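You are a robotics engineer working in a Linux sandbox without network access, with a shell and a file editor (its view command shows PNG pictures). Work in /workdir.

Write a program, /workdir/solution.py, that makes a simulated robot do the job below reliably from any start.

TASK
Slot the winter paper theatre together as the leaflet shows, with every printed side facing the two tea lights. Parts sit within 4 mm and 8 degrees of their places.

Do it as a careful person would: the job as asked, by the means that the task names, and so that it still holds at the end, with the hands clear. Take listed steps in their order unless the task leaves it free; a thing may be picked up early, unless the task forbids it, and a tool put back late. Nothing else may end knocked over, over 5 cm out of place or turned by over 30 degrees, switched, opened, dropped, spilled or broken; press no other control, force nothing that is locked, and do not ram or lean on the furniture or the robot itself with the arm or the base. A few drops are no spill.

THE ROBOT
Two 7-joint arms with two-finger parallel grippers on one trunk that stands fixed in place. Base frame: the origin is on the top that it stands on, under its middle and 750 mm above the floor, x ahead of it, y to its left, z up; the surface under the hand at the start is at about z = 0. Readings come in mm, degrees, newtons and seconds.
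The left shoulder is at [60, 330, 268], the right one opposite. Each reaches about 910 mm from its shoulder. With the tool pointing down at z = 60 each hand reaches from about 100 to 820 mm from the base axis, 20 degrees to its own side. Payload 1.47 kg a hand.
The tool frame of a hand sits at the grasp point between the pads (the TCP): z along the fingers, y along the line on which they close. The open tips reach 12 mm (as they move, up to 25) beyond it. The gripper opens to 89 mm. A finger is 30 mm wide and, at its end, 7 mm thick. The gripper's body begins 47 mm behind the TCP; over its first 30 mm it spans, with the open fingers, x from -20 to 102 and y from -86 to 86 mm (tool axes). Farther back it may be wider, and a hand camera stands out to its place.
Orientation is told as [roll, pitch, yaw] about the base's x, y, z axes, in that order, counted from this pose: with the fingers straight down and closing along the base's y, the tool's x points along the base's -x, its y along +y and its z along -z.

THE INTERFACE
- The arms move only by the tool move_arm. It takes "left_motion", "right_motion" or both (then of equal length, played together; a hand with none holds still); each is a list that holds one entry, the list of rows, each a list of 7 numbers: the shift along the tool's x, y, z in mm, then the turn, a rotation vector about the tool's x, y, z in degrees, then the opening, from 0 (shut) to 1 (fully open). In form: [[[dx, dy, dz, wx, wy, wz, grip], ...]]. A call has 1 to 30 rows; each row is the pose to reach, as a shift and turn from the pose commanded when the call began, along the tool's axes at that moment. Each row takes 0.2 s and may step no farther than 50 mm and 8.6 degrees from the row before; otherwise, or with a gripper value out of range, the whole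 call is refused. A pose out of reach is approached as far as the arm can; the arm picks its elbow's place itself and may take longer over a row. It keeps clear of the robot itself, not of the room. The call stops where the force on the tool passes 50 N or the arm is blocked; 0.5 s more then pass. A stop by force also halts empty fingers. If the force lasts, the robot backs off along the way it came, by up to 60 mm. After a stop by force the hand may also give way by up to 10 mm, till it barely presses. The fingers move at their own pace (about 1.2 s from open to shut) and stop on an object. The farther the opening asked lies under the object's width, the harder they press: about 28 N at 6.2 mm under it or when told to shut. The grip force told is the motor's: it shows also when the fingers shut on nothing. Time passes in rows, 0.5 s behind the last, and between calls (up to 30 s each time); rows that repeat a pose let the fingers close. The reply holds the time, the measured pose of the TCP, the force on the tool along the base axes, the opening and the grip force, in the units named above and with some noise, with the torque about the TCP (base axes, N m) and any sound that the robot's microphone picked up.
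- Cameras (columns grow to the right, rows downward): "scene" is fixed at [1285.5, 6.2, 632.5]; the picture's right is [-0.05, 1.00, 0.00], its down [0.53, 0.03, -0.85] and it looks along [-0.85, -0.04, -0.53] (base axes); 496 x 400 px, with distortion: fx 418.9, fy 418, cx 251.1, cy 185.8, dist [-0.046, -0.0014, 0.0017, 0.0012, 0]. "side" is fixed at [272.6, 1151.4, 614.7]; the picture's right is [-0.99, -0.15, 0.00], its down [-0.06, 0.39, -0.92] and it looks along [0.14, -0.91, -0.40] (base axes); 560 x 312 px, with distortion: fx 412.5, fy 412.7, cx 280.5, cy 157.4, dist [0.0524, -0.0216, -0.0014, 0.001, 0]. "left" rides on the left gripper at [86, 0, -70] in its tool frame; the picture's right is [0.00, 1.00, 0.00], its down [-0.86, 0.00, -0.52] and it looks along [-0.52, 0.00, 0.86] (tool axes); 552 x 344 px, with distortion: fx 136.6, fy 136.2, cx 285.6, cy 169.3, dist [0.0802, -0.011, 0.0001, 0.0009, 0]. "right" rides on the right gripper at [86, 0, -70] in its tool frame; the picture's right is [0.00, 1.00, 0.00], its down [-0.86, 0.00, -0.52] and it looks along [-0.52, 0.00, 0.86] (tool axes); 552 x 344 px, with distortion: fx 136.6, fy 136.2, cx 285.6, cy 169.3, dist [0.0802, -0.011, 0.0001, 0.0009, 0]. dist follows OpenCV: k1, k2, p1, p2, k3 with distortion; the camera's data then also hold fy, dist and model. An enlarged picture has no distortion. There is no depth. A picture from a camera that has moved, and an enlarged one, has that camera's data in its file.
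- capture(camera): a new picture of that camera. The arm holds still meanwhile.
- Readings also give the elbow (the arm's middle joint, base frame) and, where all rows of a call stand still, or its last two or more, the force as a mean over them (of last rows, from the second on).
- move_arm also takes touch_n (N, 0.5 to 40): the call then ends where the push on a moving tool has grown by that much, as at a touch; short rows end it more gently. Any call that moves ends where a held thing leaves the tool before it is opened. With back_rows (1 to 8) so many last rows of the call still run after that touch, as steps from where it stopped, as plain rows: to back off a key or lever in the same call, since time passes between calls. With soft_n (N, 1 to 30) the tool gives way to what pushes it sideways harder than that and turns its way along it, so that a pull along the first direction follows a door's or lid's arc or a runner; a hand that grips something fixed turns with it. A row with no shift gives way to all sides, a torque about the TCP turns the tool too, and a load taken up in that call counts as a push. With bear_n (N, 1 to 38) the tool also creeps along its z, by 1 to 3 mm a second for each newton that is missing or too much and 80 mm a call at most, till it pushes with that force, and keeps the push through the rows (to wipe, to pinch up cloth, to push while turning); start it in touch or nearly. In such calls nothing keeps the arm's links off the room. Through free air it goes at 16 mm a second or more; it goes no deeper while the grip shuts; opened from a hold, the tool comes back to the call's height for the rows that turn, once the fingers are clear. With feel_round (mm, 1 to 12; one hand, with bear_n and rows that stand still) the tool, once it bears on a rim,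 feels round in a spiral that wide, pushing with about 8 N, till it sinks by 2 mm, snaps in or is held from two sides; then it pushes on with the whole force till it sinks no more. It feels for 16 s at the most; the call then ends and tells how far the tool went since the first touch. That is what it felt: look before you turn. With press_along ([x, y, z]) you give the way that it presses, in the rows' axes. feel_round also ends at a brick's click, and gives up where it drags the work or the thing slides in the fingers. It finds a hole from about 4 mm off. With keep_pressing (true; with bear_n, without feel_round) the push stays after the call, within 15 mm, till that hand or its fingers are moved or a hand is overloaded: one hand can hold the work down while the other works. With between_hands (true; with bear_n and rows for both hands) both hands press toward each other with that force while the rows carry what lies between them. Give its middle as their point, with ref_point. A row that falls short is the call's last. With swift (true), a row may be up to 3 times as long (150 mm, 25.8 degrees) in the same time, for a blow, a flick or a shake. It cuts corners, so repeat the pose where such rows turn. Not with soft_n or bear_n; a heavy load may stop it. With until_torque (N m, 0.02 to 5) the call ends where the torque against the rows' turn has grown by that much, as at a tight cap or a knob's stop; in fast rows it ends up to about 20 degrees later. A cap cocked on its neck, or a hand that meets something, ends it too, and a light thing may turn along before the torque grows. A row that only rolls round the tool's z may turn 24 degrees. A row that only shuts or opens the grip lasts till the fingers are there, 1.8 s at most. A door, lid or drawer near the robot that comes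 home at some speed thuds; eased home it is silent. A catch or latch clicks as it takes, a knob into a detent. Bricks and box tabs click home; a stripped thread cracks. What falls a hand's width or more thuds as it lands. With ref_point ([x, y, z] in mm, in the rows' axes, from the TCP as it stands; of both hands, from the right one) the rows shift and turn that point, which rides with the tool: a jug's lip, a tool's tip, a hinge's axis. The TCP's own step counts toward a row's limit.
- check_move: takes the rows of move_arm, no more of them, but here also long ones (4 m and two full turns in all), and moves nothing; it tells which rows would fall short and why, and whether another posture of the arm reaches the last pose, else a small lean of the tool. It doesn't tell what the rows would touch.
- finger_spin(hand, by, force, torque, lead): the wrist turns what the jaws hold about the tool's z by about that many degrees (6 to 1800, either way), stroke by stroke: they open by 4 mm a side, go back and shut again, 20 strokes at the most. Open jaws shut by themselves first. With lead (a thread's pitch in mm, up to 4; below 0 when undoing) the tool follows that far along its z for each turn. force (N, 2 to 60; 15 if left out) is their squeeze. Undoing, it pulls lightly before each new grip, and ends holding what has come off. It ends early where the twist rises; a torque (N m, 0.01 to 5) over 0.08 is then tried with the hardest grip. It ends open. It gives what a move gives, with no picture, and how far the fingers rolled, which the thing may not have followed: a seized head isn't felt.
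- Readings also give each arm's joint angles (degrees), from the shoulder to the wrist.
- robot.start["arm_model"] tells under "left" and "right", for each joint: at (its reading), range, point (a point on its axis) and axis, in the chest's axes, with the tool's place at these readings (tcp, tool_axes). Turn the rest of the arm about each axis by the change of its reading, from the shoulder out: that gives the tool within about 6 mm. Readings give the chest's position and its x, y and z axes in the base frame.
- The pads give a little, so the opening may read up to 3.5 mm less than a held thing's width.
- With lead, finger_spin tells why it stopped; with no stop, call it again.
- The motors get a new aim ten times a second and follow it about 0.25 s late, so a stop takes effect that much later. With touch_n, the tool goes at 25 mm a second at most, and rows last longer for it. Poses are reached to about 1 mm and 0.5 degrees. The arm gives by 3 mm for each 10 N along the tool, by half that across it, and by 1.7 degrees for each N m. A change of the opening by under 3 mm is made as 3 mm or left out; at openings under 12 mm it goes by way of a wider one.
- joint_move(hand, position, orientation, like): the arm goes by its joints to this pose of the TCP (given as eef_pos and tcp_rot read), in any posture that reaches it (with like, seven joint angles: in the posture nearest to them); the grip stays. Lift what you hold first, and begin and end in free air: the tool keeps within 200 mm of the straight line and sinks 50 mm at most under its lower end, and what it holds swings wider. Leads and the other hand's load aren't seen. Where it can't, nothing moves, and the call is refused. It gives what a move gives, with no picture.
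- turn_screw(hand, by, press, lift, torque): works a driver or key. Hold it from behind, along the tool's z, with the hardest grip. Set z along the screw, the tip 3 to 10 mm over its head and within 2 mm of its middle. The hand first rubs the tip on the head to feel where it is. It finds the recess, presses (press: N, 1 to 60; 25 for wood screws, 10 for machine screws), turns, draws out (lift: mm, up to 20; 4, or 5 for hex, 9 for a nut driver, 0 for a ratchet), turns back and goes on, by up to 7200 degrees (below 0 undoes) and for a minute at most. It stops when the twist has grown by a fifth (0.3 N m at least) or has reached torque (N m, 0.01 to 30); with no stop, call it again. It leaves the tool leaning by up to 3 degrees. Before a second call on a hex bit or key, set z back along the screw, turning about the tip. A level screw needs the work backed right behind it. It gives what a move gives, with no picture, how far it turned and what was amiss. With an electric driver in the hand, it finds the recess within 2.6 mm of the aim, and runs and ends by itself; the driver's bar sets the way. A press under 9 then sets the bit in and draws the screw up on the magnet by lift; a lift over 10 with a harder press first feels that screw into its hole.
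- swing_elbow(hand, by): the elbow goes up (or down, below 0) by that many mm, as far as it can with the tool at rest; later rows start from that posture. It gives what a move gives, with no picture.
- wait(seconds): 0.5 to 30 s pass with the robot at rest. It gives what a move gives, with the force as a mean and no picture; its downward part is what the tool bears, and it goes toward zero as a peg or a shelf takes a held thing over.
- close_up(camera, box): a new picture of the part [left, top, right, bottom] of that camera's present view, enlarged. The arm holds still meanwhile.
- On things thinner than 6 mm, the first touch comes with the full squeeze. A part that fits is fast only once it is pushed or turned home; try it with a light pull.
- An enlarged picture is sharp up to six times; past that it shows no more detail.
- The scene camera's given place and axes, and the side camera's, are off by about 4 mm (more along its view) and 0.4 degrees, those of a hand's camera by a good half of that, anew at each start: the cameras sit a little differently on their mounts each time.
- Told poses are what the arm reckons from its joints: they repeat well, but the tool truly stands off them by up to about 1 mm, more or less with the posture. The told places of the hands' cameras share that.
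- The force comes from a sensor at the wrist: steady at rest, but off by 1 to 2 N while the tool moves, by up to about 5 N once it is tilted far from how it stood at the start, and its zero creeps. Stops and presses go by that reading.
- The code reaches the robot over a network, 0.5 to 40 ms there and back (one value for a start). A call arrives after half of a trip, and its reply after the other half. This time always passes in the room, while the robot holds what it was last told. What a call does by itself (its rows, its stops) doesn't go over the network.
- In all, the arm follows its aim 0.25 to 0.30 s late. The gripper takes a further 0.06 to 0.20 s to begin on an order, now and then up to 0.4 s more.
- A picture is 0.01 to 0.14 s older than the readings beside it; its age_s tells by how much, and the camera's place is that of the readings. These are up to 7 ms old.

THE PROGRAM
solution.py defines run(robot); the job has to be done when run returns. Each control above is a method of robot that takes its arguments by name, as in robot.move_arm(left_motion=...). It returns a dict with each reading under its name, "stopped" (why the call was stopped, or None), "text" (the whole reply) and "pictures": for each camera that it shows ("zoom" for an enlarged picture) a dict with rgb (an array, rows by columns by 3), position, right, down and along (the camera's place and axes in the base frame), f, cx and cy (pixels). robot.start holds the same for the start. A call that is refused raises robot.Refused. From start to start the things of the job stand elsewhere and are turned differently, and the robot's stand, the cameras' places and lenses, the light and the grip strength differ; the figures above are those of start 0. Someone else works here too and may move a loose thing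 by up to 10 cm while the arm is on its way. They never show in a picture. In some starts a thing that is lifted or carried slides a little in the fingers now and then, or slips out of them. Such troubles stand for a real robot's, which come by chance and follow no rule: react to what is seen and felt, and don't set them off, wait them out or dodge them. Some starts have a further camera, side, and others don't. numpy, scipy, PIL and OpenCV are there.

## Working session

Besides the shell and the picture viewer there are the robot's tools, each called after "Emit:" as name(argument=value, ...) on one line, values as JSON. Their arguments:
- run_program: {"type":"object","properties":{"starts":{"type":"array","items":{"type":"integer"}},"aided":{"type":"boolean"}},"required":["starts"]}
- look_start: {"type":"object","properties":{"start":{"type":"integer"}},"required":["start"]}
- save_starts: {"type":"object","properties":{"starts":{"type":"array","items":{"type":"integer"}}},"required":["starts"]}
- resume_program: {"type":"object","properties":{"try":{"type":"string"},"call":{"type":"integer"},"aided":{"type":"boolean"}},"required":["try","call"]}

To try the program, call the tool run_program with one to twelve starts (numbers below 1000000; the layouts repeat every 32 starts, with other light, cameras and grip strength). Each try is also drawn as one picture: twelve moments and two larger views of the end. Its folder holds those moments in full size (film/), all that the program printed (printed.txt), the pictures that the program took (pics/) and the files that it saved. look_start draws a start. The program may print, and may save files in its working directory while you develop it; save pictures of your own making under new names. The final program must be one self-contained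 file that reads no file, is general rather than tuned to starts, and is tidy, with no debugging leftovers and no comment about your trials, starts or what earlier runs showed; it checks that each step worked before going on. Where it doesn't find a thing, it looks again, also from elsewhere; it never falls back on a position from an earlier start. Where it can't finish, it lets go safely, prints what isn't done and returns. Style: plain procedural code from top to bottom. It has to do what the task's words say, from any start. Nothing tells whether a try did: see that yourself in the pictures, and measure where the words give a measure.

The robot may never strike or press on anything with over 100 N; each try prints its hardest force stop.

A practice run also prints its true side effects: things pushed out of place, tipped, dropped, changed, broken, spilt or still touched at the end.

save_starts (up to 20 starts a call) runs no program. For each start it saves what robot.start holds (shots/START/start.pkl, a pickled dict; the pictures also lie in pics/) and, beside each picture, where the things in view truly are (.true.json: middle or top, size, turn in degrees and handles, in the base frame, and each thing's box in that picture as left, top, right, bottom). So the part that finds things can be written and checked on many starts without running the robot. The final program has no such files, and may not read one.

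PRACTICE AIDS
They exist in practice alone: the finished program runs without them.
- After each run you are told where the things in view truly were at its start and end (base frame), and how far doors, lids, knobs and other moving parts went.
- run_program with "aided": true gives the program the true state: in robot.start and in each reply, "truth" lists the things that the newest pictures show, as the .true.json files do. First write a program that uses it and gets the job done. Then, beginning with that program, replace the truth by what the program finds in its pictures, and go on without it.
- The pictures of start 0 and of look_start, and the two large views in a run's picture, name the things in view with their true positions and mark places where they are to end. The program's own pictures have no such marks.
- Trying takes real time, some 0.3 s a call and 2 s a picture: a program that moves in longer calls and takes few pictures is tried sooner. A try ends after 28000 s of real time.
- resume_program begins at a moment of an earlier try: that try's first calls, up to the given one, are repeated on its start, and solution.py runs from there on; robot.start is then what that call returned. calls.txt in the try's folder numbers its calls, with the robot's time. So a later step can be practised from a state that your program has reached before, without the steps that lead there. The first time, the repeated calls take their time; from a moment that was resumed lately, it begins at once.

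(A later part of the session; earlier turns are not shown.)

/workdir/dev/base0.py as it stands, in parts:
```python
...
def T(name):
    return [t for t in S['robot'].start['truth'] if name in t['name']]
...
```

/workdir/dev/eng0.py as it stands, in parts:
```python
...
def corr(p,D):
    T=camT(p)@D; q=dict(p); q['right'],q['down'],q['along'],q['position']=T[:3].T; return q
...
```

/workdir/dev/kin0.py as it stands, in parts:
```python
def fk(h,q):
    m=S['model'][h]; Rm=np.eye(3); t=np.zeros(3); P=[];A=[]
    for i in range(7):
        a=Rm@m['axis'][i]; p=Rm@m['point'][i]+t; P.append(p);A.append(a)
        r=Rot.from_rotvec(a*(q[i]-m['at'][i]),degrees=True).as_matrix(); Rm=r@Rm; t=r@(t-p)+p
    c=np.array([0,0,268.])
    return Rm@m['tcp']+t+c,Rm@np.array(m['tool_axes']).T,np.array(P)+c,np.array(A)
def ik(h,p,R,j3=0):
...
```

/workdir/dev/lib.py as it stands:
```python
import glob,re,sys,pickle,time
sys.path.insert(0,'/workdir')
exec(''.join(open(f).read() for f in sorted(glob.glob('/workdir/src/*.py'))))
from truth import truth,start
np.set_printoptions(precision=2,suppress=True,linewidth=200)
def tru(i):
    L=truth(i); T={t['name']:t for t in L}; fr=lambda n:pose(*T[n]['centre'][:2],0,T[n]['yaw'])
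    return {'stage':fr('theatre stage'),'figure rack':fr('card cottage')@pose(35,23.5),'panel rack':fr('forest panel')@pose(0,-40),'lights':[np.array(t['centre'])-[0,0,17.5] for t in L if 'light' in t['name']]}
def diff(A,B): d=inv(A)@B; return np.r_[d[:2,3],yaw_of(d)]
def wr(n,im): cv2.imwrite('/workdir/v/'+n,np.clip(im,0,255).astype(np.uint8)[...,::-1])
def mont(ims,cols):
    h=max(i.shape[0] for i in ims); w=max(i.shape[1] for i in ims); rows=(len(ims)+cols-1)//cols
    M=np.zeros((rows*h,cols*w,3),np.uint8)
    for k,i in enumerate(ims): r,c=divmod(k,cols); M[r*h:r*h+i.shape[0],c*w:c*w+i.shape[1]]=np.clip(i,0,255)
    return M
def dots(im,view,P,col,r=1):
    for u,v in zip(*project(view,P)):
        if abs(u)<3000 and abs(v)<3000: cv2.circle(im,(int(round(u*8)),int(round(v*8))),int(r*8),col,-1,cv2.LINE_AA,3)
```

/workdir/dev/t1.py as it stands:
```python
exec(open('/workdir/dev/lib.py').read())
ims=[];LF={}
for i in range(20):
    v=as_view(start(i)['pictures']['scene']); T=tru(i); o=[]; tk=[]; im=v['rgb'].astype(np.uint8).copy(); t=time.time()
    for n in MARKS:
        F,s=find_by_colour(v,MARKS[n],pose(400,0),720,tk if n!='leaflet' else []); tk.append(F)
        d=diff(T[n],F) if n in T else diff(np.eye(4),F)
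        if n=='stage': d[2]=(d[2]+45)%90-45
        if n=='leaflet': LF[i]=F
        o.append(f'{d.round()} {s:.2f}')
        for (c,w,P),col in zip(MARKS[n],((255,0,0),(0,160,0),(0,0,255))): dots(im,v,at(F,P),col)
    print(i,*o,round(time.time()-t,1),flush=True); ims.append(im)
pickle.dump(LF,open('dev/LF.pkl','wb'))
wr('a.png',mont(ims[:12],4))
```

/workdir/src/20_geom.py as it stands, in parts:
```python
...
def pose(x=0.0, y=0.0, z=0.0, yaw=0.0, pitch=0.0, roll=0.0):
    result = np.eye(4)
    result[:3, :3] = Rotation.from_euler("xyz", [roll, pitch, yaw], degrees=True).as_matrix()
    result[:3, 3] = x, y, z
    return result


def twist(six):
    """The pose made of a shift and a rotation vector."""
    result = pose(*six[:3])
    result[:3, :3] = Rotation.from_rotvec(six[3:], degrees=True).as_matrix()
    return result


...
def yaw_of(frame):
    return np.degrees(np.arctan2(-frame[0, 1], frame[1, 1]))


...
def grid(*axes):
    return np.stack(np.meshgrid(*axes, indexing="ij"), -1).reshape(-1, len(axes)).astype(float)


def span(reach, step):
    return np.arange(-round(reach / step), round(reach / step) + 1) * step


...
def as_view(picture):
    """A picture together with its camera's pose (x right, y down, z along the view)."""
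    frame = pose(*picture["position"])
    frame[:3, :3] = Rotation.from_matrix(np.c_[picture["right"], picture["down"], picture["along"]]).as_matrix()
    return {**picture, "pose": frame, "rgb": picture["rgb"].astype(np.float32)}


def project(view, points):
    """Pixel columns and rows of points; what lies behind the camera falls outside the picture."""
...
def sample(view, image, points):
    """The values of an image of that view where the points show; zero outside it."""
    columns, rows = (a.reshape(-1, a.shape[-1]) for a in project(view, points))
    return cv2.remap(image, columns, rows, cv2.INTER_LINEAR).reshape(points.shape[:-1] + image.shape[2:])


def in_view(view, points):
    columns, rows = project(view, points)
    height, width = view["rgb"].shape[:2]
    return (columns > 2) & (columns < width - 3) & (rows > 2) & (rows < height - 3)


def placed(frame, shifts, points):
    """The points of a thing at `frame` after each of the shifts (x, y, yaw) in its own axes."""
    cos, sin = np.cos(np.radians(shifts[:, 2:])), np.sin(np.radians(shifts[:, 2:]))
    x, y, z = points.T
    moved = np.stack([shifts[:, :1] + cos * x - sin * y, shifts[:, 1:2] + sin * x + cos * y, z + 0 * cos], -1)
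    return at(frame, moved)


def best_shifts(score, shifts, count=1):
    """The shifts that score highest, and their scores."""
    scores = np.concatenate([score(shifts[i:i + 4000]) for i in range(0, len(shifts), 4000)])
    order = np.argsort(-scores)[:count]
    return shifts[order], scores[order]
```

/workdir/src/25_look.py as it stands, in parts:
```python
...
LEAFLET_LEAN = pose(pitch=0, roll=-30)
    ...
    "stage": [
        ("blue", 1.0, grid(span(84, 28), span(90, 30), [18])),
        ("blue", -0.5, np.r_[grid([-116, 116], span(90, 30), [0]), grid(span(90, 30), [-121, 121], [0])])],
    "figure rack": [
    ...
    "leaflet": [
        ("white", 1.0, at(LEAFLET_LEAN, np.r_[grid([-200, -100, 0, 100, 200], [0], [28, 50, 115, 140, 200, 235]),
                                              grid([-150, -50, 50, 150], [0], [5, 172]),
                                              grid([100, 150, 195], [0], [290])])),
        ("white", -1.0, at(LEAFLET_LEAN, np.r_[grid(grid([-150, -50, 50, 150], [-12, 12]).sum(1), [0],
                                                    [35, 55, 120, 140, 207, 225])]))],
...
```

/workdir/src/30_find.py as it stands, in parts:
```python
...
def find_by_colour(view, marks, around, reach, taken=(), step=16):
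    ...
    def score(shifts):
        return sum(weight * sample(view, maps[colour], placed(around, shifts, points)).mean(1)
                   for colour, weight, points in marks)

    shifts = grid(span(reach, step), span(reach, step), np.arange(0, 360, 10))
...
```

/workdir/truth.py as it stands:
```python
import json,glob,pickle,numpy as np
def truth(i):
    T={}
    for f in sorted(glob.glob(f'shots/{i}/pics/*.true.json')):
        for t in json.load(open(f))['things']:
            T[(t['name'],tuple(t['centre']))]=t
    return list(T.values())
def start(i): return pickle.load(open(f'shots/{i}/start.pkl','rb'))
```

View /workdir/v/a.png

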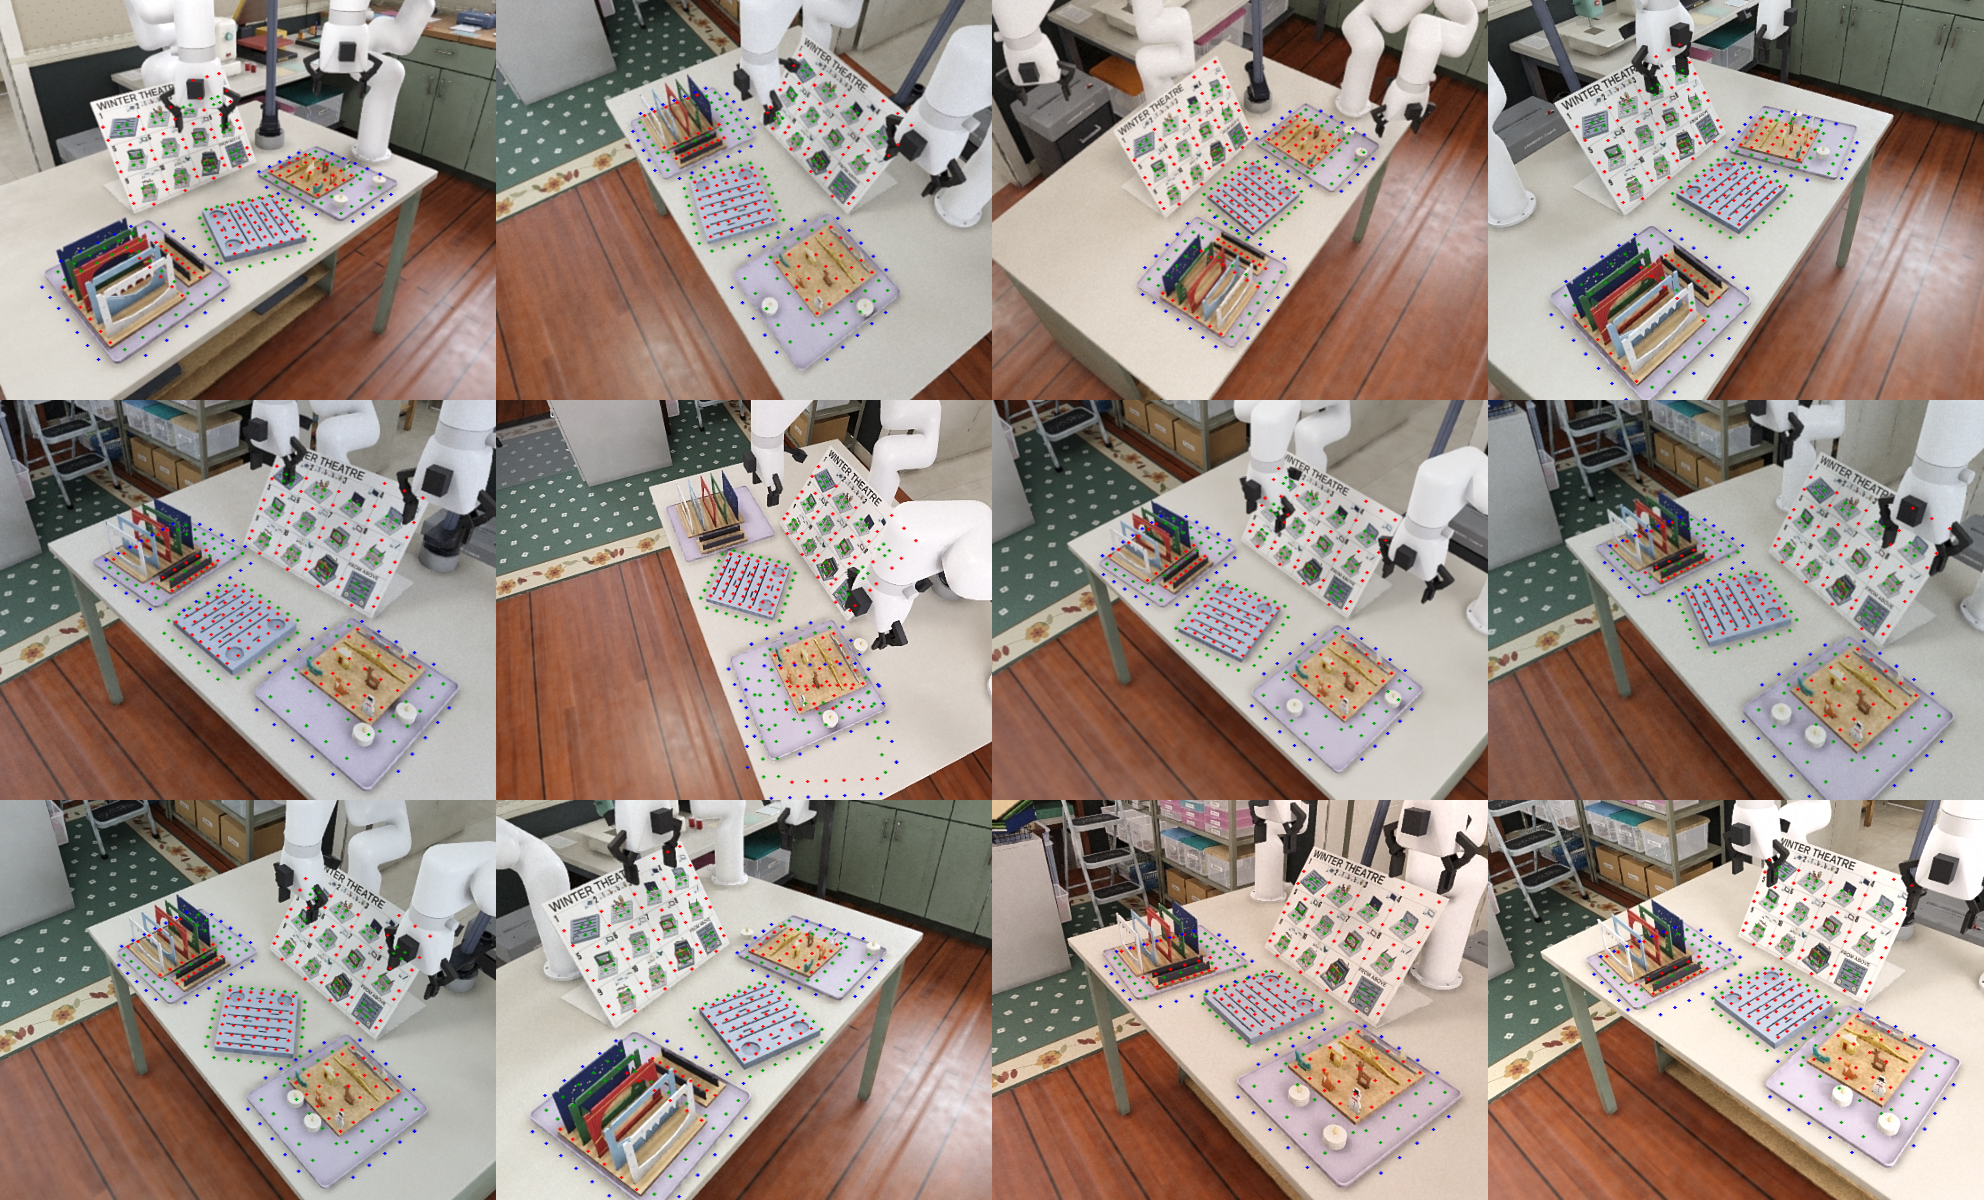

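```bash
cd /workdir && python - <<'E'
s=open('src/30_find.py').read()
s=s.replace('''        return sum(weight * sample(view, maps[colour], placed(around, shifts, points)).mean(1)
                   for colour, weight, points in marks)
''','''        shares = [sample(view, maps[colour], placed(around, shifts, points)).mean(1) for colour, _, points in marks]
        return np.prod([(share if mark[1] > 0 else 1 - share) ** abs(mark[1]) for share, mark in zip(shares, marks)], 0)
''')
open('src/30_find.py','w').write(s)
s=open('src/25_look.py').read()
s=s.replace('("blue", 1.0,','("blue", 0.6,').replace('("blue", -0.5,','("blue", -0.6,').replace('("white", 1.0,','("white", 0.7,').replace('("white", -1.0,','("white", -0.7,')
open('src/25_look.py','w').write(s)
E
python dev/t1.py
cat > src/22_kit.py <<'E'


# ---------------------------------------------------------------- the kit

def card(rack, in_rack, on_stage, width, height, foot, grip, sink, shifts=(0,)):
    """A card: where it stands in its rack (x, y, yaw) and on the stage (x, y, z, yaw), its size, the width of its
    foot, how high over its lower edge the finger tips take it, how deep it sinks into its place, and how far off
    its middle it may be taken."""
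    return {"rack": rack, "in_rack": pose(*in_rack[:2], 5, in_rack[2]), "on_stage": pose(*on_stage), "width": width,
            "height": height, "foot": foot, "grip": grip, "sink": sink, "shifts": shifts}


WIDE = (0, -25, 25)
CARDS = {
    "cottage": card("figure rack", (-35, -23.5, 0), (22, 70, 6, 0), 42, 64, 20, 32, 12),
    "deer": card("figure rack", (35, -23.5, 0), (-16, 40, 6, 0), 42, 58, 20, 26, 12),
    "fox": card("figure rack", (0, -78.5, 0), (26, 10, 6, 0), 40, 48, 20, 24, 12),
    "snowman": card("figure rack", (65, -78.5, 0), (-40, -20, 6, 0), 24, 57, 20, 28, 12),
    "night sky": card("panel rack", (0, 80, 0), (0, 85, 6, 0), 150, 112, 150, 92, 12, WIDE),
    "hill": card("panel rack", (0, -40, 0), (0, 55, 6, 0), 150, 112, 150, 92, 12, WIDE),
    "forest": card("panel rack", (0, 40, 0), (0, 25, 6, 0), 150, 112, 150, 92, 12, WIDE),
    "icicles": card("panel rack", (0, -80, 0), (0, -5, 6, 0), 150, 112, 150, 92, 12, WIDE),
    "curtain": card("panel rack", (0, 0, 0), (0, -35, 6, 0), 150, 112, 150, 92, 12, WIDE),
    "first comb": card("panel rack", (154, 0, 90), (-64, 25, 102, 90), 140, 30, 140, 18.5, 16),
    "second comb": card("panel rack", (118, 0, 90), (64, 25, 102, 90), 140, 30, 140, 18.5, 16),
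    "moon crest": card("figure rack", (0, 78.5, 0), (0, 85, 120, 0), 146, 48, 146, 11, 12),
    "star crest": card("figure rack", (0, 31.5, 0), (0, -35, 120, 0), 146, 45, 146, 13, 12),
    "sleigh": card("figure rack", (-65, -78.5, 0), (0, -70, 6, 0), 42, 35, 20, 18, 12),
}
E
cat > src/40_arm.py <<'E'


# ---------------------------------------------------------------- the arm and what it may touch

DOWN = np.diag([-1.0, 1.0, -1.0, 1.0])


def forward(arm, joints):
    """For rows of joint angles: the tool's poses, and a point on each joint's axis and its direction."""
    turn, shift = np.tile(np.eye(3), (len(joints), 1, 1)), np.tile(arm["chest"], (len(joints), 1))
    points, axes = [], []
    for i, change in enumerate((joints - arm["at"]).T):
        points.append(turn @ arm["point"][i] + shift)
        axes.append(turn @ arm["axis"][i])
        step = Rotation.from_rotvec(axes[i] * change[:, None], degrees=True).as_matrix()
        turn, shift = step @ turn, (step @ (shift - points[i])[..., None])[..., 0] + points[i]
    tools = np.tile(np.eye(4), (len(joints), 1, 1))
    tools[:, :3, :3], tools[:, :3, 3] = turn @ arm["tool_axes"].T, turn @ arm["tcp"] + shift
    return tools, np.stack(points, 1), np.stack(axes, 1)


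def solve_joints(arm, tools):
    """Elbow-up joint angles for the tool poses, and the room that each leaves to the arm's limits in degrees."""
    tools = np.asarray(tools)
    side = -np.sign(arm["point"][0, 1])
    bearing = np.degrees(np.arctan2(*(tools[:, :2, 3] - arm["point"][0, :2]).T[::-1]))
    yaws = np.array([yaw_of(tool) for tool in tools])
    joints = np.tile([0.0, 10, 0, 90, 0, 80, 0], (len(tools), 1))
    joints[:, 0], joints[:, 6] = side * bearing, -side * ((yaws - bearing) % 360 - 180)
    free = [0, 1, 3, 4, 5, 6]
    for _ in range(18):
        now, points, axes = forward(arm, joints)
        turn = Rotation.from_matrix(tools[:, :3, :3] @ now[:, :3, :3].transpose(0, 2, 1)).as_rotvec()
        miss = np.c_[tools[:, :3, 3] - now[:, :3, 3], 200 * turn]
        slopes = np.dstack([np.cross(axes, now[:, None, :3, 3] - points), 200 * axes])[:, free]
        step = np.linalg.solve(slopes @ slopes.transpose(0, 2, 1) + 200 * np.eye(6), slopes @ miss[..., None])
        joints[:, free] += np.degrees(np.clip(step[..., 0], -0.3, 0.3))
    joints[:, 6] = (joints[:, 6] + 180) % 360 - 180
    room = np.minimum(joints - arm["range"][:, 0], arm["range"][:, 1] - joints).min(1)
    room = np.minimum(room, np.minimum(joints[:, 3] - 28, joints[:, 5] - 10))
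    return joints, np.where(norm(miss, axis=1) < 1, room, -norm(miss, axis=1))


def box(frame, x, y, z):
    """A box that spans these ranges of the frame: its pose, with its half sizes in the last row."""
    result = frame @ pose(np.mean(x), np.mean(y), np.mean(z))
    result[3, :3] = np.ptp([x, y, z], axis=1) / 2
    return result


def card_box(name, frame):
    half = CARDS[name]["width"] / 2
    return box(frame, (-half, half), (-1.5, 1.5), (0, CARDS[name]["height"]))


def tip_reach(width):
    """How far the finger tips stand beyond the TCP at this opening."""
    return np.sqrt(55 ** 2 - (width / 2 - 8.6) ** 2) - 30


def hand_boxes(tool, width):
    tip, half = tip_reach(width), width / 2
    boxes = [box(tool, (-20, 20), (-max(52, half + 42), max(52, half + 42)), (-50, tip - 58)),
             box(tool, (-38, 38), (-52, 52), (-150, -47)),
             box(tool, (-58, 0), (-25, 25), (-122, -78)),
             box(tool, (0, 102), (-24, 24), (-92, -53))]
    for side in (-1, 1):
        for thick, back, front in ((7, 12, 0), (12, 34, 12), (18, 60, 34)):
            boxes.append(box(tool, (-15.5, 15.5), (side * half, side * (half + thick)), (tip - back, tip - front)))
    return boxes


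def box_gap(ones, others):
    """The least gap between two sets of boxes, along the axes that part them; negative where they overlap."""
    a, b = np.asarray(ones)[:, None], np.asarray(others)[None]
    a_axes, b_axes = np.broadcast_arrays(a[..., :3, :3].swapaxes(2, 3), b[..., :3, :3].swapaxes(2, 3))
    crossed = np.cross(a_axes[:, :, :, None], b_axes[:, :, None]).reshape(*a_axes.shape[:2], 9, 3)
    axes = np.concatenate([a_axes, b_axes, crossed / (norm(crossed, axis=3, keepdims=True) + 1e-9)], 2)
    gaps = (np.abs(axes @ (a - b)[..., :3, 3:])[..., 0] - (np.abs(axes @ a[..., :3, :3]) * a[..., 3:, :3]).sum(3)
            - (np.abs(axes @ b[..., :3, :3]) * b[..., 3:, :3]).sum(3))
    return np.where(norm(axes, axis=3) > 0.9, gaps, -np.inf).max(2).min()


def arm_gaps(arm, joints, boxes):
    """For rows of joint angles, the least gap between the arm's links and the boxes."""
    tools, points, axes = forward(arm, joints)
    bend = points[:, 4] + axes[:, 4] * ((points[:, 3] - points[:, 4]) * axes[:, 4]).sum(1)[:, None]
    wrist = tools[:, :3, 3] - 247 * tools[:, :3, 2]
    links = ((points[:, 1], points[:, 2], 76), (points[:, 2], points[:, 3], 70), (points[:, 3], bend, 60),
             (bend, points[:, 4], 58), (points[:, 4], wrist, 62), (wrist, wrist + 110 * tools[:, :3, 2], 52))
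    boxes = np.asarray(boxes)
    gaps = []
    for start, end, radius in links:
        inside = np.einsum("snbi,bij->snbj", np.linspace(start, end, 16)[:, :, None] - boxes[:, :3, 3], boxes[:, :3, :3])
        gaps.append(norm(np.maximum(np.abs(inside) - boxes[:, 3, :3], 0), axis=3).min((0, 2)) - radius)
    return np.min(gaps, 0)
E
cat > dev/t2.py <<'E'
exec(open('/workdir/dev/lib.py').read())
LF=pickle.load(open('dev/LF.pkl','rb'))
def arms(s):
    return {h:{**{k:np.array(v,float) for k,v in s['arm_model'][h].items()},'chest':np.array(s['chest position'],float)} for h in HANDS}
for i in range(20):
    s=start(i); A=arms(s); T=tru(i); lf=[box(LF[i]@LEAFLET_LEAN,(-210,210),(-1,3),(0,300))]; out=[]
    for n,c in CARDS.items():
        if n=='sleigh': continue
        best=[]
        for h in HANDS:
            C=[(fl,tl,dx) for fl in(0,180) for tl in(0,-12,12,-25,25) for dx in c['shifts']]
            G=[pose(dx,0,c['grip'],fl)@pose(pitch=tl)@pose(z=24+15.5*abs(np.sin(np.radians(tl))))@DOWN for fl,tl,dx in C]
            P=[F@g for g in G for F in(T[c['rack']]@c['in_rack'],T['stage']@c['on_stage'])]
            P=[pose(z=dz)@p for p in P for dz in(0,120)]
            q,room=solve_joints(A[h],P); gap=arm_gaps(A[h],q,lf)
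            m=np.minimum(room*2,gap).reshape(len(C),4).min(1); m=np.where([abs(tl)>0 for fl,tl,dx in C],np.minimum(m,29),np.minimum(m,30)); k=m.argmax(); best.append((m[k],h[0],C[k]))
        b=max(best)
        if b[0]<15 or b[2][1]: out.append(f'{n}:{b[1]}{b[2]}={b[0]:.0f}')
    print(i,diff(np.eye(4),T['stage']).round(),*out,flush=True)
E
python dev/t2.py
```

```text
0 [ 6.  9. -1.] 0.86 [-0. -6.  1.] 0.51 [ 0. -5.  0.] 0.43 [ 284. -190.  135.] 0.73 4.1
1 [-7.  6. -1.] 0.88 [ 8.  0. -0.] 0.75 [821.  71. 165.] 0.43 [324. -26.  89.] 0.78 4.3
2 [10.  2.  1.] 0.89 [4. 8. 1.] 0.65 [ 3.  7. -3.] 0.61 [ 298. -202.  132.] 0.77 4.3
3 [-8. -2.  0.] 0.79 [6. 2. 0.] 0.59 [ 4. -2. -0.] 0.43 [324.  26.  88.] 0.85 4.2
4 [-3.  7.  1.] 0.92 [ 0. -4.  2.] 0.74 [23.  4.  0.] 0.44 [ 326. -198.   92.] 0.83 4.0
5 [10.  4.  1.] 0.85 [-5.  8.  1.] 0.76 [810.  25. 160.] 0.49 [ 344. -238.   93.] 0.77 4.1
6 [-6. -3.  1.] 0.87 [-3.  2. -0.] 0.76 [838. -79. 160.] 0.45 [ 328. -144.   86.] 0.75 4.2
7 [ 8. 13.  0.] 0.88 [-5. -6. -1.] 0.76 [17. -4. -0.] 0.44 [334.  16.  85.] 0.80 4.2
8 [10. -2.  0.] 0.90 [-1. -2. -0.] 0.75 [-14.  -9.   2.] 0.47 [ 342. -198.   92.] 0.82 4.2
9 [-5. -5.  0.] 0.79 [ 1. -8.  4.] 0.58 [-3.  0. -1.] 0.43 [ 338. -198.   92.] 0.87 4.4
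10 [-1. -4. -0.] 0.86 [ 1. -8. -1.] 0.71 [26. -2.  1.] 0.52 [334. 160.  86.] 0.83 4.1
11 [-19.  -1.   1.] 0.91 [-1. 14.  2.] 0.69 [25. 17. -1.] 0.44 [ 314. -116.   88.] 0.71 4.2
12 [ 7. 14. -0.] 0.82 [-7.  4. -2.] 0.69 [10. 11.  1.] 0.39 [ 328. -214.   89.] 0.69 4.0
13 [-15.   1.  -1.] 0.91 [ 1.  8. -1.] 0.79 [19. 17. -1.] 0.51 [ 320. -202.   90.] 0.78 4.2
14 [-4. -4.  0.] 0.89 [ 5. -6.  1.] 0.76 [32.  1. -2.] 0.52 [ 344. -146.   91.] 0.81 3.9
15 [-8. -0. -1.] 0.90 [10.  1. -1.] 0.64 [ 7. 14.  0.] 0.65 [ 284. -190.  135.] 0.79 4.0
16 [ 2. 20. -1.] 0.85 [ 1.  8. -2.] 0.65 [800.  73. 163.] 0.42 [ 312. -186.   93.] 0.85 3.8
17 [-12.  21.  -1.] 0.91 [ 17. -14.  -2.] 0.75 [54. -0. -0.] 0.51 [ 366. -162.   92.] 0.76 3.8
18 [-3.  6.  1.] 0.90 [-3. -2.  2.] 0.67 [-7.  9.  1.] 0.57 [336.  42.  92.] 0.72 3.9
19 [-1. -9.  0.] 0.88 [11.  2. -1.] 0.72 [868.  -6. 158.] 0.42 [ 334. -196.   91.] 0.82 3.9
0 [468. -37.  24.] deer:l(0, -25, 0)=29 fox:l(0, -12, 0)=29 snowman:l(0, -25, 0)=29 hill:r(180, -12, 25)=19 forest:r(180, -12, 0)=24 icicles:r(180, -25, 0)=13 curtain:r(180, -12, 25)=23 first comb:r(180, -12, 0)=26 second comb:r(0, 12, 0)=22 moon crest:l(0, -12, 0)=29 star crest:l(0, -12, 0)=29
1 [575. -13. -14.] second comb:r(0, -12, 0)=29
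2 [ 413.  -89. -144.] fox:r(0, -12, 0)=29 snowman:l(0, -25, 0)=29 hill:r(0, 12, 25)=20 forest:r(0, 12, 25)=29 icicles:r(0, 12, 25)=12 curtain:r(0, 12, 25)=26 first comb:r(0, 12, 0)=29 second comb:r(0, 12, 0)=28
3 [495.   4. -96.]
4 [ 565. -185. -180.] deer:l(0, 25, 0)=29 fox:l(0, 12, 0)=29 snowman:l(0, 12, 0)=29
5 [ 549. -230. -131.] snowman:r(0, -12, 0)=29
6 [ 571. -129.  -74.] cottage:l(0, -25, 0)=29 fox:l(0, -12, 0)=29 night sky:r(0, 0, 0)=13 icicles:r(180, -25, 25)=19 curtain:r(0, 12, 25)=25 first comb:r(0, -12, 0)=18 second comb:r(180, -12, 0)=15 moon crest:l(0, -25, 0)=29 star crest:l(0, -12, 0)=29
7 [ 518.  -61. -107.] moon crest:r(0, -12, 0)=29
8 [ 534. -190.  -43.]
9 [ 581. -207.   69.] fox:r(0, -12, 0)=29 snowman:r(0, -25, 0)=29
10 [490. 167. -93.]
11 [489. -63.  -7.] night sky:r(0, -25, -25)=19 forest:r(0, -12, 0)=19 icicles:r(0, 0, 0)=13 first comb:r(180, -12, 0)=17
12 [ 474. -206. -177.] deer:l(0, 12, 0)=29 icicles:r(0, 12, 25)=26
13 [ 513. -234.   12.] fox:l(0, -25, 0)=29 snowman:l(0, -25, 0)=29 hill:r(180, -12, 25)=27 icicles:r(180, -12, 25)=22 star crest:r(180, 12, 0)=27
14 [ 499. -235. -168.] snowman:r(0, -12, 0)=29
15 [420. -61. -40.] cottage:r(0, -12, 0)=25 deer:r(180, 12, 0)=27 fox:r(180, 12, 0)=23 snowman:r(180, 25, 0)=22 night sky:r(180, -12, 0)=26 hill:r(180, -25, 25)=14 forest:r(180, -25, 25)=24 icicles:r(180, -25, 25)=4 curtain:r(180, -25, 25)=20 first comb:r(180, -12, 0)=22 second comb:r(180, -12, 0)=21 moon crest:r(0, -12, 0)=28 star crest:r(180, 12, 0)=29
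16 [ 528. -208.   91.] deer:l(0, 12, 0)=29 snowman:l(0, 25, 0)=29 hill:r(180, -12, 25)=27 icicles:r(180, -12, 25)=23 star crest:l(0, 25, 0)=29
17 [ 511. -236.  -56.] first comb:r(0, -12, 0)=24
18 [533. -25. 159.]
19 [ 553. -251.  179.] fox:r(0, -12, 0)=29 snowman:l(0, 25, 0)=29
```

```bash
cd /workdir
cat > dev/m7.py <<'E'
import sys; sys.path.insert(0,'/workdir/dev')
from eng0 import *
D=pickle.load(open('dev/D.pkl','rb')); ims=[]
for d in('runs/011_start3','runs/011_start35','runs/011_start7'):
  for l in pickle.load(open(d+'/log.pkl','rb')):
    if l['tag']=='light':
        p=corr(l['pic'],D[d,l['cam']]); im=p['rgb'].copy(); X=np.array(l['X'],float); X[2]=5
        for r,z in((18.5,0),(18.5,17),(0.3,35)):
            a=np.arange(0,6.28,.3); 
            for u,v in project(p,X+np.c_[r*np.cos(a),r*np.sin(a),a*0+z]): cv2.circle(im,(int(round(u)),int(round(v))),1,(255,0,0),-1)
        ims.append(cv2.resize(im[50:300,150:400],None,fx=2,fy=2))
wr('a.png',mont(ims,3))
E
python dev/m7.py
```

```text
(no output)
```

View /workdir/v/a.png

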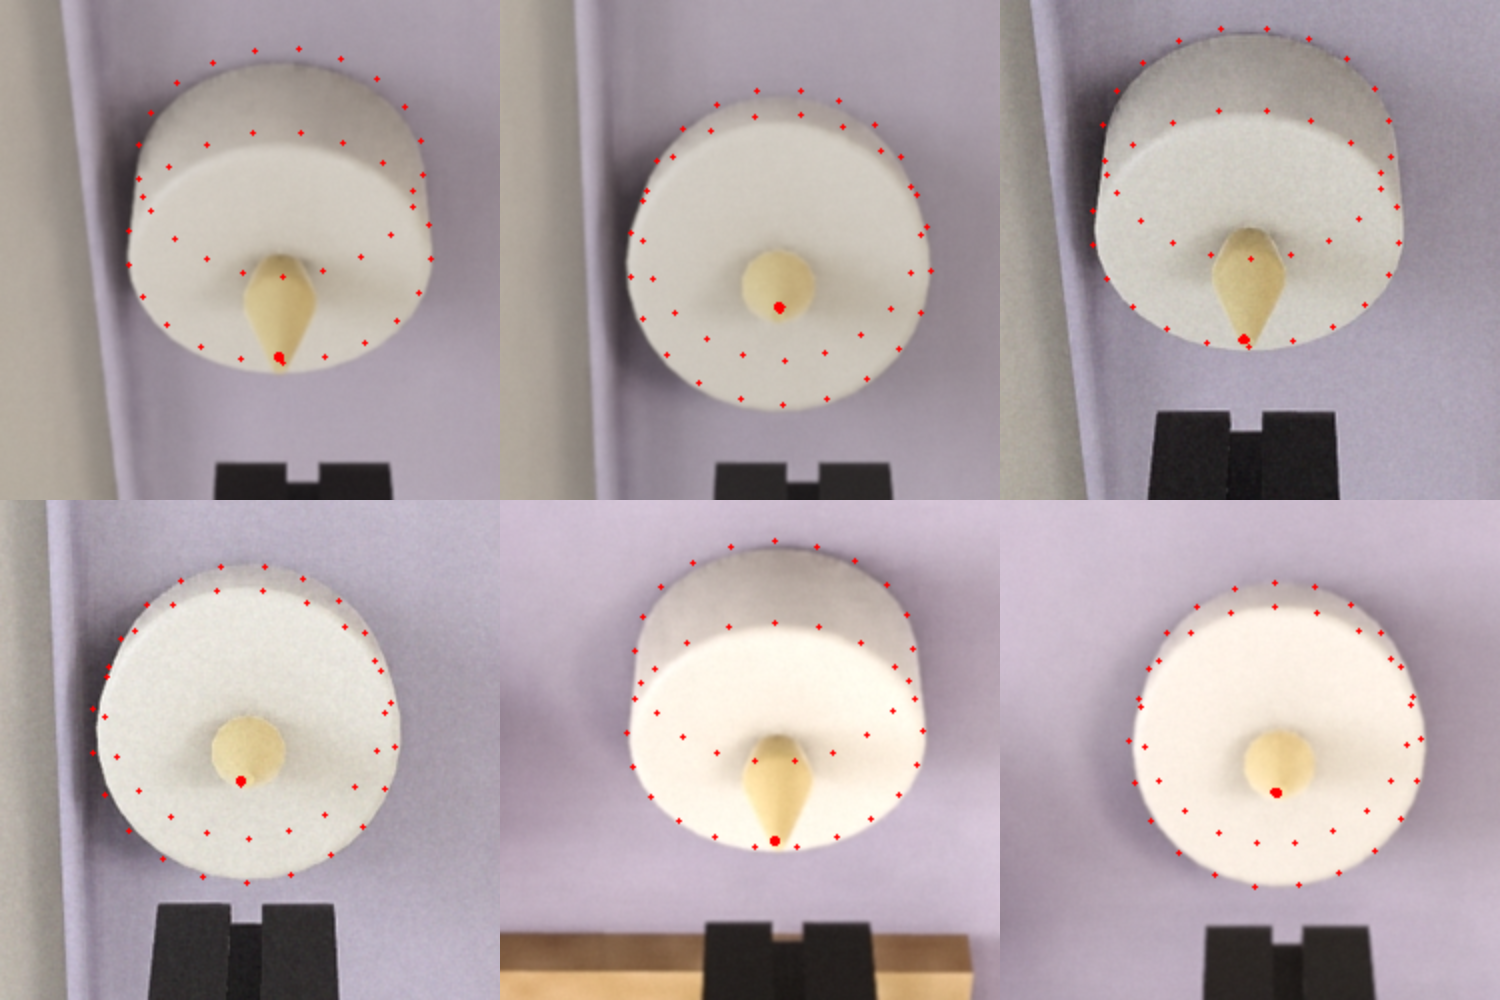

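```bash
cd /workdir && cat > src/32_fit.py <<'E'


# ---------------------------------------------------------------- measuring things exactly, by their edges

BRIGHTER, WARMER = np.ones(3) / 3, np.array([1.0, 0, -1])


def outline(corners, tint, spacing=3.0, face=(0, 0, 1)):
    """Samples along a line of corners, each with its point, its normal (to the right, seen from `face`), its
    direction, and the tint: the weights of red, green and blue that step up by 1 or more along that normal."""
    samples = []
    for start, end in zip(np.array(corners[:-1], float), np.array(corners[1:], float)):
        along, count = (end - start) / norm(end - start), max(1, round(norm(end - start) / spacing))
        samples += [(start + (end - start) * (i + 0.5) / count, np.cross(along, face), along, tint)
                    for i in range(count)]
    return np.array(samples)


def rectangle(x, y, z, half_x, half_y, tint, spacing=3.0):
    corners = [(x + i * half_x, y + j * half_y, z) for i, j in ((-1, -1), (1, -1), (1, 1), (-1, 1), (-1, -1))]
    return outline(corners, tint, spacing)


def plate_edges(eye, x, y, top, bottom, half_x, half_y, tint):
    """A plate's silhouette from `eye`: the upper edge of the far sides and the lower edge of the near ones."""
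    samples = rectangle(x, y, top, half_x, half_y, tint)
    samples[((eye - samples[:, 0]) * samples[:, 1]).sum(1) > 0, 0, 2] = bottom
    return samples


def hidden(eye, points, boxes):
    """Which of the points lie behind one of the boxes."""
    boxes = np.asarray(boxes)
    start = np.einsum("bi,bij->bj", eye - boxes[:, :3, 3], boxes[:, :3, :3])
    way = np.einsum("ni,bij->nbj", points - eye, boxes[:, :3, :3]) + 1e-9
    ends = np.array([(side * (boxes[:, 3, :3] + 1.5) - start) / way for side in (-1, 1)])
    enter, leave = ends.min(0).max(2), ends.max(0).min(2)
    return ((enter < leave) & (enter > 0) & (enter < 1)).any(1)


def edge_score(view, frame, edges, shifts, width):
    """For each shift of the thing, the mean evidence for its edges, from -1 to 1."""
    inner, outer = (sample(view, view["rgb"], placed(frame, shifts, edges[:, 0] + side * width * edges[:, 1]))
                    for side in (-1, 1))
    return np.clip(((outer - inner) * edges[:, 3]).sum(2) / 2, -1, 1).mean(1)


def edge_offsets(view, frame, edges, reach):
    """How far along its normal each edge shows from its place, and whether it shows at all."""
    steps = span(reach + 0.75, 0.15)
    profile = sum(sample(view, view["rgb"], at(frame, (edges[:, 0] + i * edges[:, 2])[:, None]
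                                                + steps[:, None] * edges[:, None, 1])) for i in (-0.8, 0, 0.8))
    profile = cv2.GaussianBlur((profile * edges[:, None, 3]).sum(2) / 3, (5, 1), 1.2)
    rise = profile[:, 8:] - profile[:, :-8]
    peak, rows = rise[:, 1:-1].argmax(1) + 1, np.arange(len(edges))
    before, top, after = (rise[rows, peak + i] for i in (-1, 0, 1))
    offsets = steps[peak + 4] + 0.15 * np.clip((before - after) / (2 * (before - 2 * top + after) - 1e-9), -1, 1)
    return offsets, (top > 0.5) & (top >= np.maximum(before, after))


def offset_slopes(view, frame, edges, moved):
    """How the edges' offsets grow with a twist of the frame `moved`, were the edges to go with it."""
    points, normals, alongs = at(frame, edges[:, 0]), edges[:, 1] @ frame[:3, :3].T, edges[:, 2] @ frame[:3, :3].T
    planes = np.cross(alongs, points - view["pose"][:3, 3])
    planes /= (planes * normals).sum(1, keepdims=True)
    return np.c_[planes @ moved[:3, :3], np.radians(np.cross(points - moved[:3, 3], planes) @ moved[:3, :3])]


def solve_robustly(slopes, offsets, expected, spreads, scale):
    """The change that explains most of the offsets, held toward `expected` where they tell little."""
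    change = np.zeros(slopes.shape[1])
    for wide in (4, 2, 1, 1, 1):
        weights = 1 / (1 + ((offsets - slopes @ change) / (wide * scale)) ** 2) ** 2
        change = np.linalg.solve(slopes.T * weights @ slopes + np.diag(1 / np.square(spreads)),
                                 slopes.T * weights @ offsets + expected / np.square(spreads))
    return change


def search_edges(view, frame, edges, reach, turn):
    """The pose within `reach` and `turn` of the frame at which the edges show best, and their score."""
    shifts = grid(span(reach, 2), span(reach, 2), span(turn, 1.2))
    shifts, _ = best_shifts(lambda rows: edge_score(view, frame, edges[::2], rows, 1.7), shifts, 5)
    shifts = (shifts[:, None] + grid(span(1.5, 0.75), span(1.5, 0.75), span(0.8, 0.4) * (turn > 0))).reshape(-1, 3)
    shifts, scores = best_shifts(lambda rows: edge_score(view, frame, edges, rows, 1.0), shifts)
    return frame @ pose(*shifts[0, :2], 0, shifts[0, 2]), scores[0]


def fit_edges(view, frame, edges, height, spreads=(9, 9, 0.6, 1e-3, 1e-3, 5)):
    """Refines the pose of a thing that stands at `height`; tells too what share of its edges bears it out, in
    the direction where that share is least."""
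    for reach in (1.8, 1.2, 0.9):
        offsets, seen = edge_offsets(view, frame, edges, reach)
        slopes = offset_slopes(view, frame, edges, frame)
        change = solve_robustly(slopes[seen], offsets[seen], [0, 0, height - frame[2, 3], 0, 0, 0], spreads, 0.4)
        frame = frame @ twist(change)
    good = seen & (np.abs(offsets - slopes @ change) < 0.7)
    weights = edges[:, 1, :2] ** 2
    return frame, (weights[good].sum(0) / (weights.sum(0) + 3)).min()
E
cat > dev/t3.py <<'E'
exec(open('/workdir/dev/lib.py').read())
D=pickle.load(open('dev/D.pkl','rb'))
TR={'runs/011_start3':3,'runs/011_start35':3,'runs/011_start7':7}
def model(n,eye):
    if n=='stage':
        return np.concatenate([plate_edges(eye,0,0,18,0,95,100,WARMER/10)]+[rectangle(*c['on_stage'][:2,3],17,c['foot']/2+.15,1.75,BRIGHTER/25) for c in CARDS.values() if c['on_stage'][2,3]<10])
    if n=='figure rack': return plate_edges(eye,0,0,13,5,85,95,-WARMER/20)
    return np.r_[plate_edges(eye,0,0,13,5,83,100,-WARMER/20),plate_edges(eye,136,0,13,5,30,80,-WARMER/20)]
ims=[]
for d,i in TR.items():
    T=tru(i)
    for l in pickle.load(open(d+'/log.pkl','rb')):
        n={'cal':'stage','pan':'panel rack','figtop':'figure rack'}.get(l['tag'])
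        if not n: continue
        v=as_view(l['pic']); v['pose']=v['pose']@D[d,l['cam']]; F=T[n]@pose(*np.random.uniform(-8,8,2),0,np.random.uniform(-3,3)); eye=v['pose'][:3,3]; t=time.time()
        tool=pose(*l['pose'][0]); tool[:3,:3]=l['pose'][1]
        bl=hand_boxes(tool,88 if n=='stage' else 0)[4:]+[card_box(k,T[c['rack']]@c['in_rack']) for k,c in CARDS.items()]
        for reach,turn in((14,5),(2,1)):
            E=model(n,at(inv(F),eye)); P=at(F,E[:,0]); E=E[in_view(v,P)&~hidden(eye,P,bl)]
            F,s=search_edges(v,F,E,reach,turn)
        F,sup=fit_edges(v,F,E,0); off,seen=edge_offsets(v,F,E,.9)
        print(d[-7:],l['cam'][0],n,diff(T[n],F),F[2,3].round(2),round(s,2),round(sup,2),len(E),np.median(abs(off[seen])).round(2),round(time.time()-t,2))
E
python dev/t3.py
```

```text
_start3 r stage [-1.1  -0.67 -0.32] 0.36 1.0 0.97 833 0.12 0.29
_start3 r stage [-1.55 -0.61 -0.3 ] 0.35 1.0 0.96 805 0.12 0.23
_start3 r stage [-1.58 -0.91 -0.31] 0.2 0.98 0.94 829 0.2 0.23
_start3 r stage [-1.56 -0.57 -0.31] 0.28 1.0 0.96 838 0.12 0.24
_start3 r stage [-1.49 -0.87 -0.3 ] 0.33 1.0 0.97 744 0.11 0.2
_start3 r panel rack [1.67 0.   0.14] 0.45 0.78 0.88 243 0.17 0.07
_start3 r panel rack [ 1.97 -0.25  0.13] 0.19 0.71 0.91 233 0.19 0.06
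_start3 r panel rack [ 1.3  -0.41  0.12] 0.15 0.78 0.87 146 0.14 0.05
_start3 l stage [-0.18 -0.67 -0.4 ] -0.1 0.98 0.97 833 0.23 0.24
_start3 l stage [ 0.04 -0.64 -0.32] 0.74 0.98 0.97 807 0.17 0.24
_start3 l stage [-0.44 -0.64 -0.34] 0.16 0.98 0.98 836 0.18 0.25
_start3 l stage [-0.06 -0.75 -0.38] 0.31 0.97 0.96 842 0.22 0.27
_start3 l stage [-0.45 -0.69 -0.4 ] 0.22 0.99 0.96 788 0.13 0.24
_start3 l figure rack [-0.17  0.49  0.24] 0.07 0.94 0.95 140 0.08 0.05
_start3 l figure rack [0.75 0.96 0.22] 0.4 0.83 0.95 174 0.1 0.05
_start3 l figure rack [0.61 1.6  0.26] 0.27 0.81 0.95 143 0.12 0.05
start35 r stage [-1.46  0.6  -0.26] 0.44 1.0 0.98 835 0.1 0.25
start35 r stage [-1.25  0.65 -0.25] 0.19 1.0 0.98 812 0.06 0.25
start35 r stage [-1.78  0.01 -0.36] 0.52 0.98 0.97 835 0.16 0.25
start35 r stage [-1.66  0.52 -0.25] 0.13 1.0 0.97 841 0.09 0.25
start35 r stage [-1.42  0.37 -0.25] 0.31 1.0 0.97 748 0.08 0.22
start35 r panel rack [ 0.44 -1.83  0.11] 0.53 0.98 0.86 242 0.16 0.08
start35 r panel rack [ 1.32 -1.74  0.26] 0.05 0.94 0.94 229 0.14 0.07
start35 r panel rack [ 1.66 -2.09  0.25] -0.01 0.95 0.94 149 0.1 0.05
start35 l stage [ 0.8  -0.15 -0.42] 0.47 1.0 0.97 827 0.17 0.24
start35 l stage [ 0.79 -0.12 -0.35] 0.43 1.0 0.98 797 0.09 0.24
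start35 l stage [ 0.93  0.16 -0.4 ] 0.0 1.0 0.95 828 0.09 0.23
start35 l stage [ 0.57  0.15 -0.36] 0.37 1.0 0.97 832 0.1 0.24
start35 l stage [ 0.72 -0.41 -0.38] 0.36 1.0 0.96 770 0.14 0.22
start35 l figure rack [ 0.08 -0.    0.18] 0.22 0.98 0.95 137 0.08 0.05
start35 l figure rack [-0.08  0.06  0.17] 0.39 1.0 0.95 172 0.11 0.05
start35 l figure rack [ 0.37 -0.63  0.18] -0.13 0.98 0.95 142 0.09 0.04
_start7 r stage [-0.05 -0.11 -0.04] 0.11 1.0 0.97 828 0.13 0.23
_start7 r stage [-0.32 -0.06  0.01] 0.55 1.0 0.97 798 0.12 0.23
_start7 r stage [-0.49 -0.43 -0.02] 0.51 1.0 0.98 828 0.18 0.24
_start7 r stage [-0.46 -0.16 -0.02] 0.46 1.0 0.98 836 0.13 0.24
_start7 r stage [-0.28 -0.17 -0.03] 0.62 1.0 0.97 712 0.12 0.23
_start7 r panel rack [0.54 0.81 0.08] 0.41 0.85 0.95 240 0.19 0.07
_start7 r panel rack [0.79 0.15 0.09] -0.09 0.82 0.92 228 0.13 0.07
_start7 r panel rack [0.2  0.7  0.03] 0.12 0.84 0.9 144 0.12 0.05
_start7 l stage [-0.45  0.38 -0.09] -0.36 1.0 0.95 831 0.22 0.24
_start7 l stage [-0.03  0.43 -0.12] 0.5 1.0 0.96 806 0.18 0.25
_start7 l stage [-0.69  0.17 -0.16] 0.16 1.0 0.98 830 0.16 0.25
_start7 l stage [-0.32  0.48 -0.1 ] 0.14 0.99 0.96 839 0.24 0.26
_start7 l stage [-0.32  0.01 -0.16] -0.12 1.0 0.96 791 0.14 0.25
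_start7 l figure rack [ 0.06 -0.6  -0.09] -0.15 0.93 0.94 139 0.08 0.05
_start7 l figure rack [ 0.29 -0.55 -0.13] 0.26 0.96 0.95 173 0.09 0.06
_start7 l figure rack [ 0.79 -0.12 -0.14] 0.15 0.94 0.95 145 0.08 0.05
```

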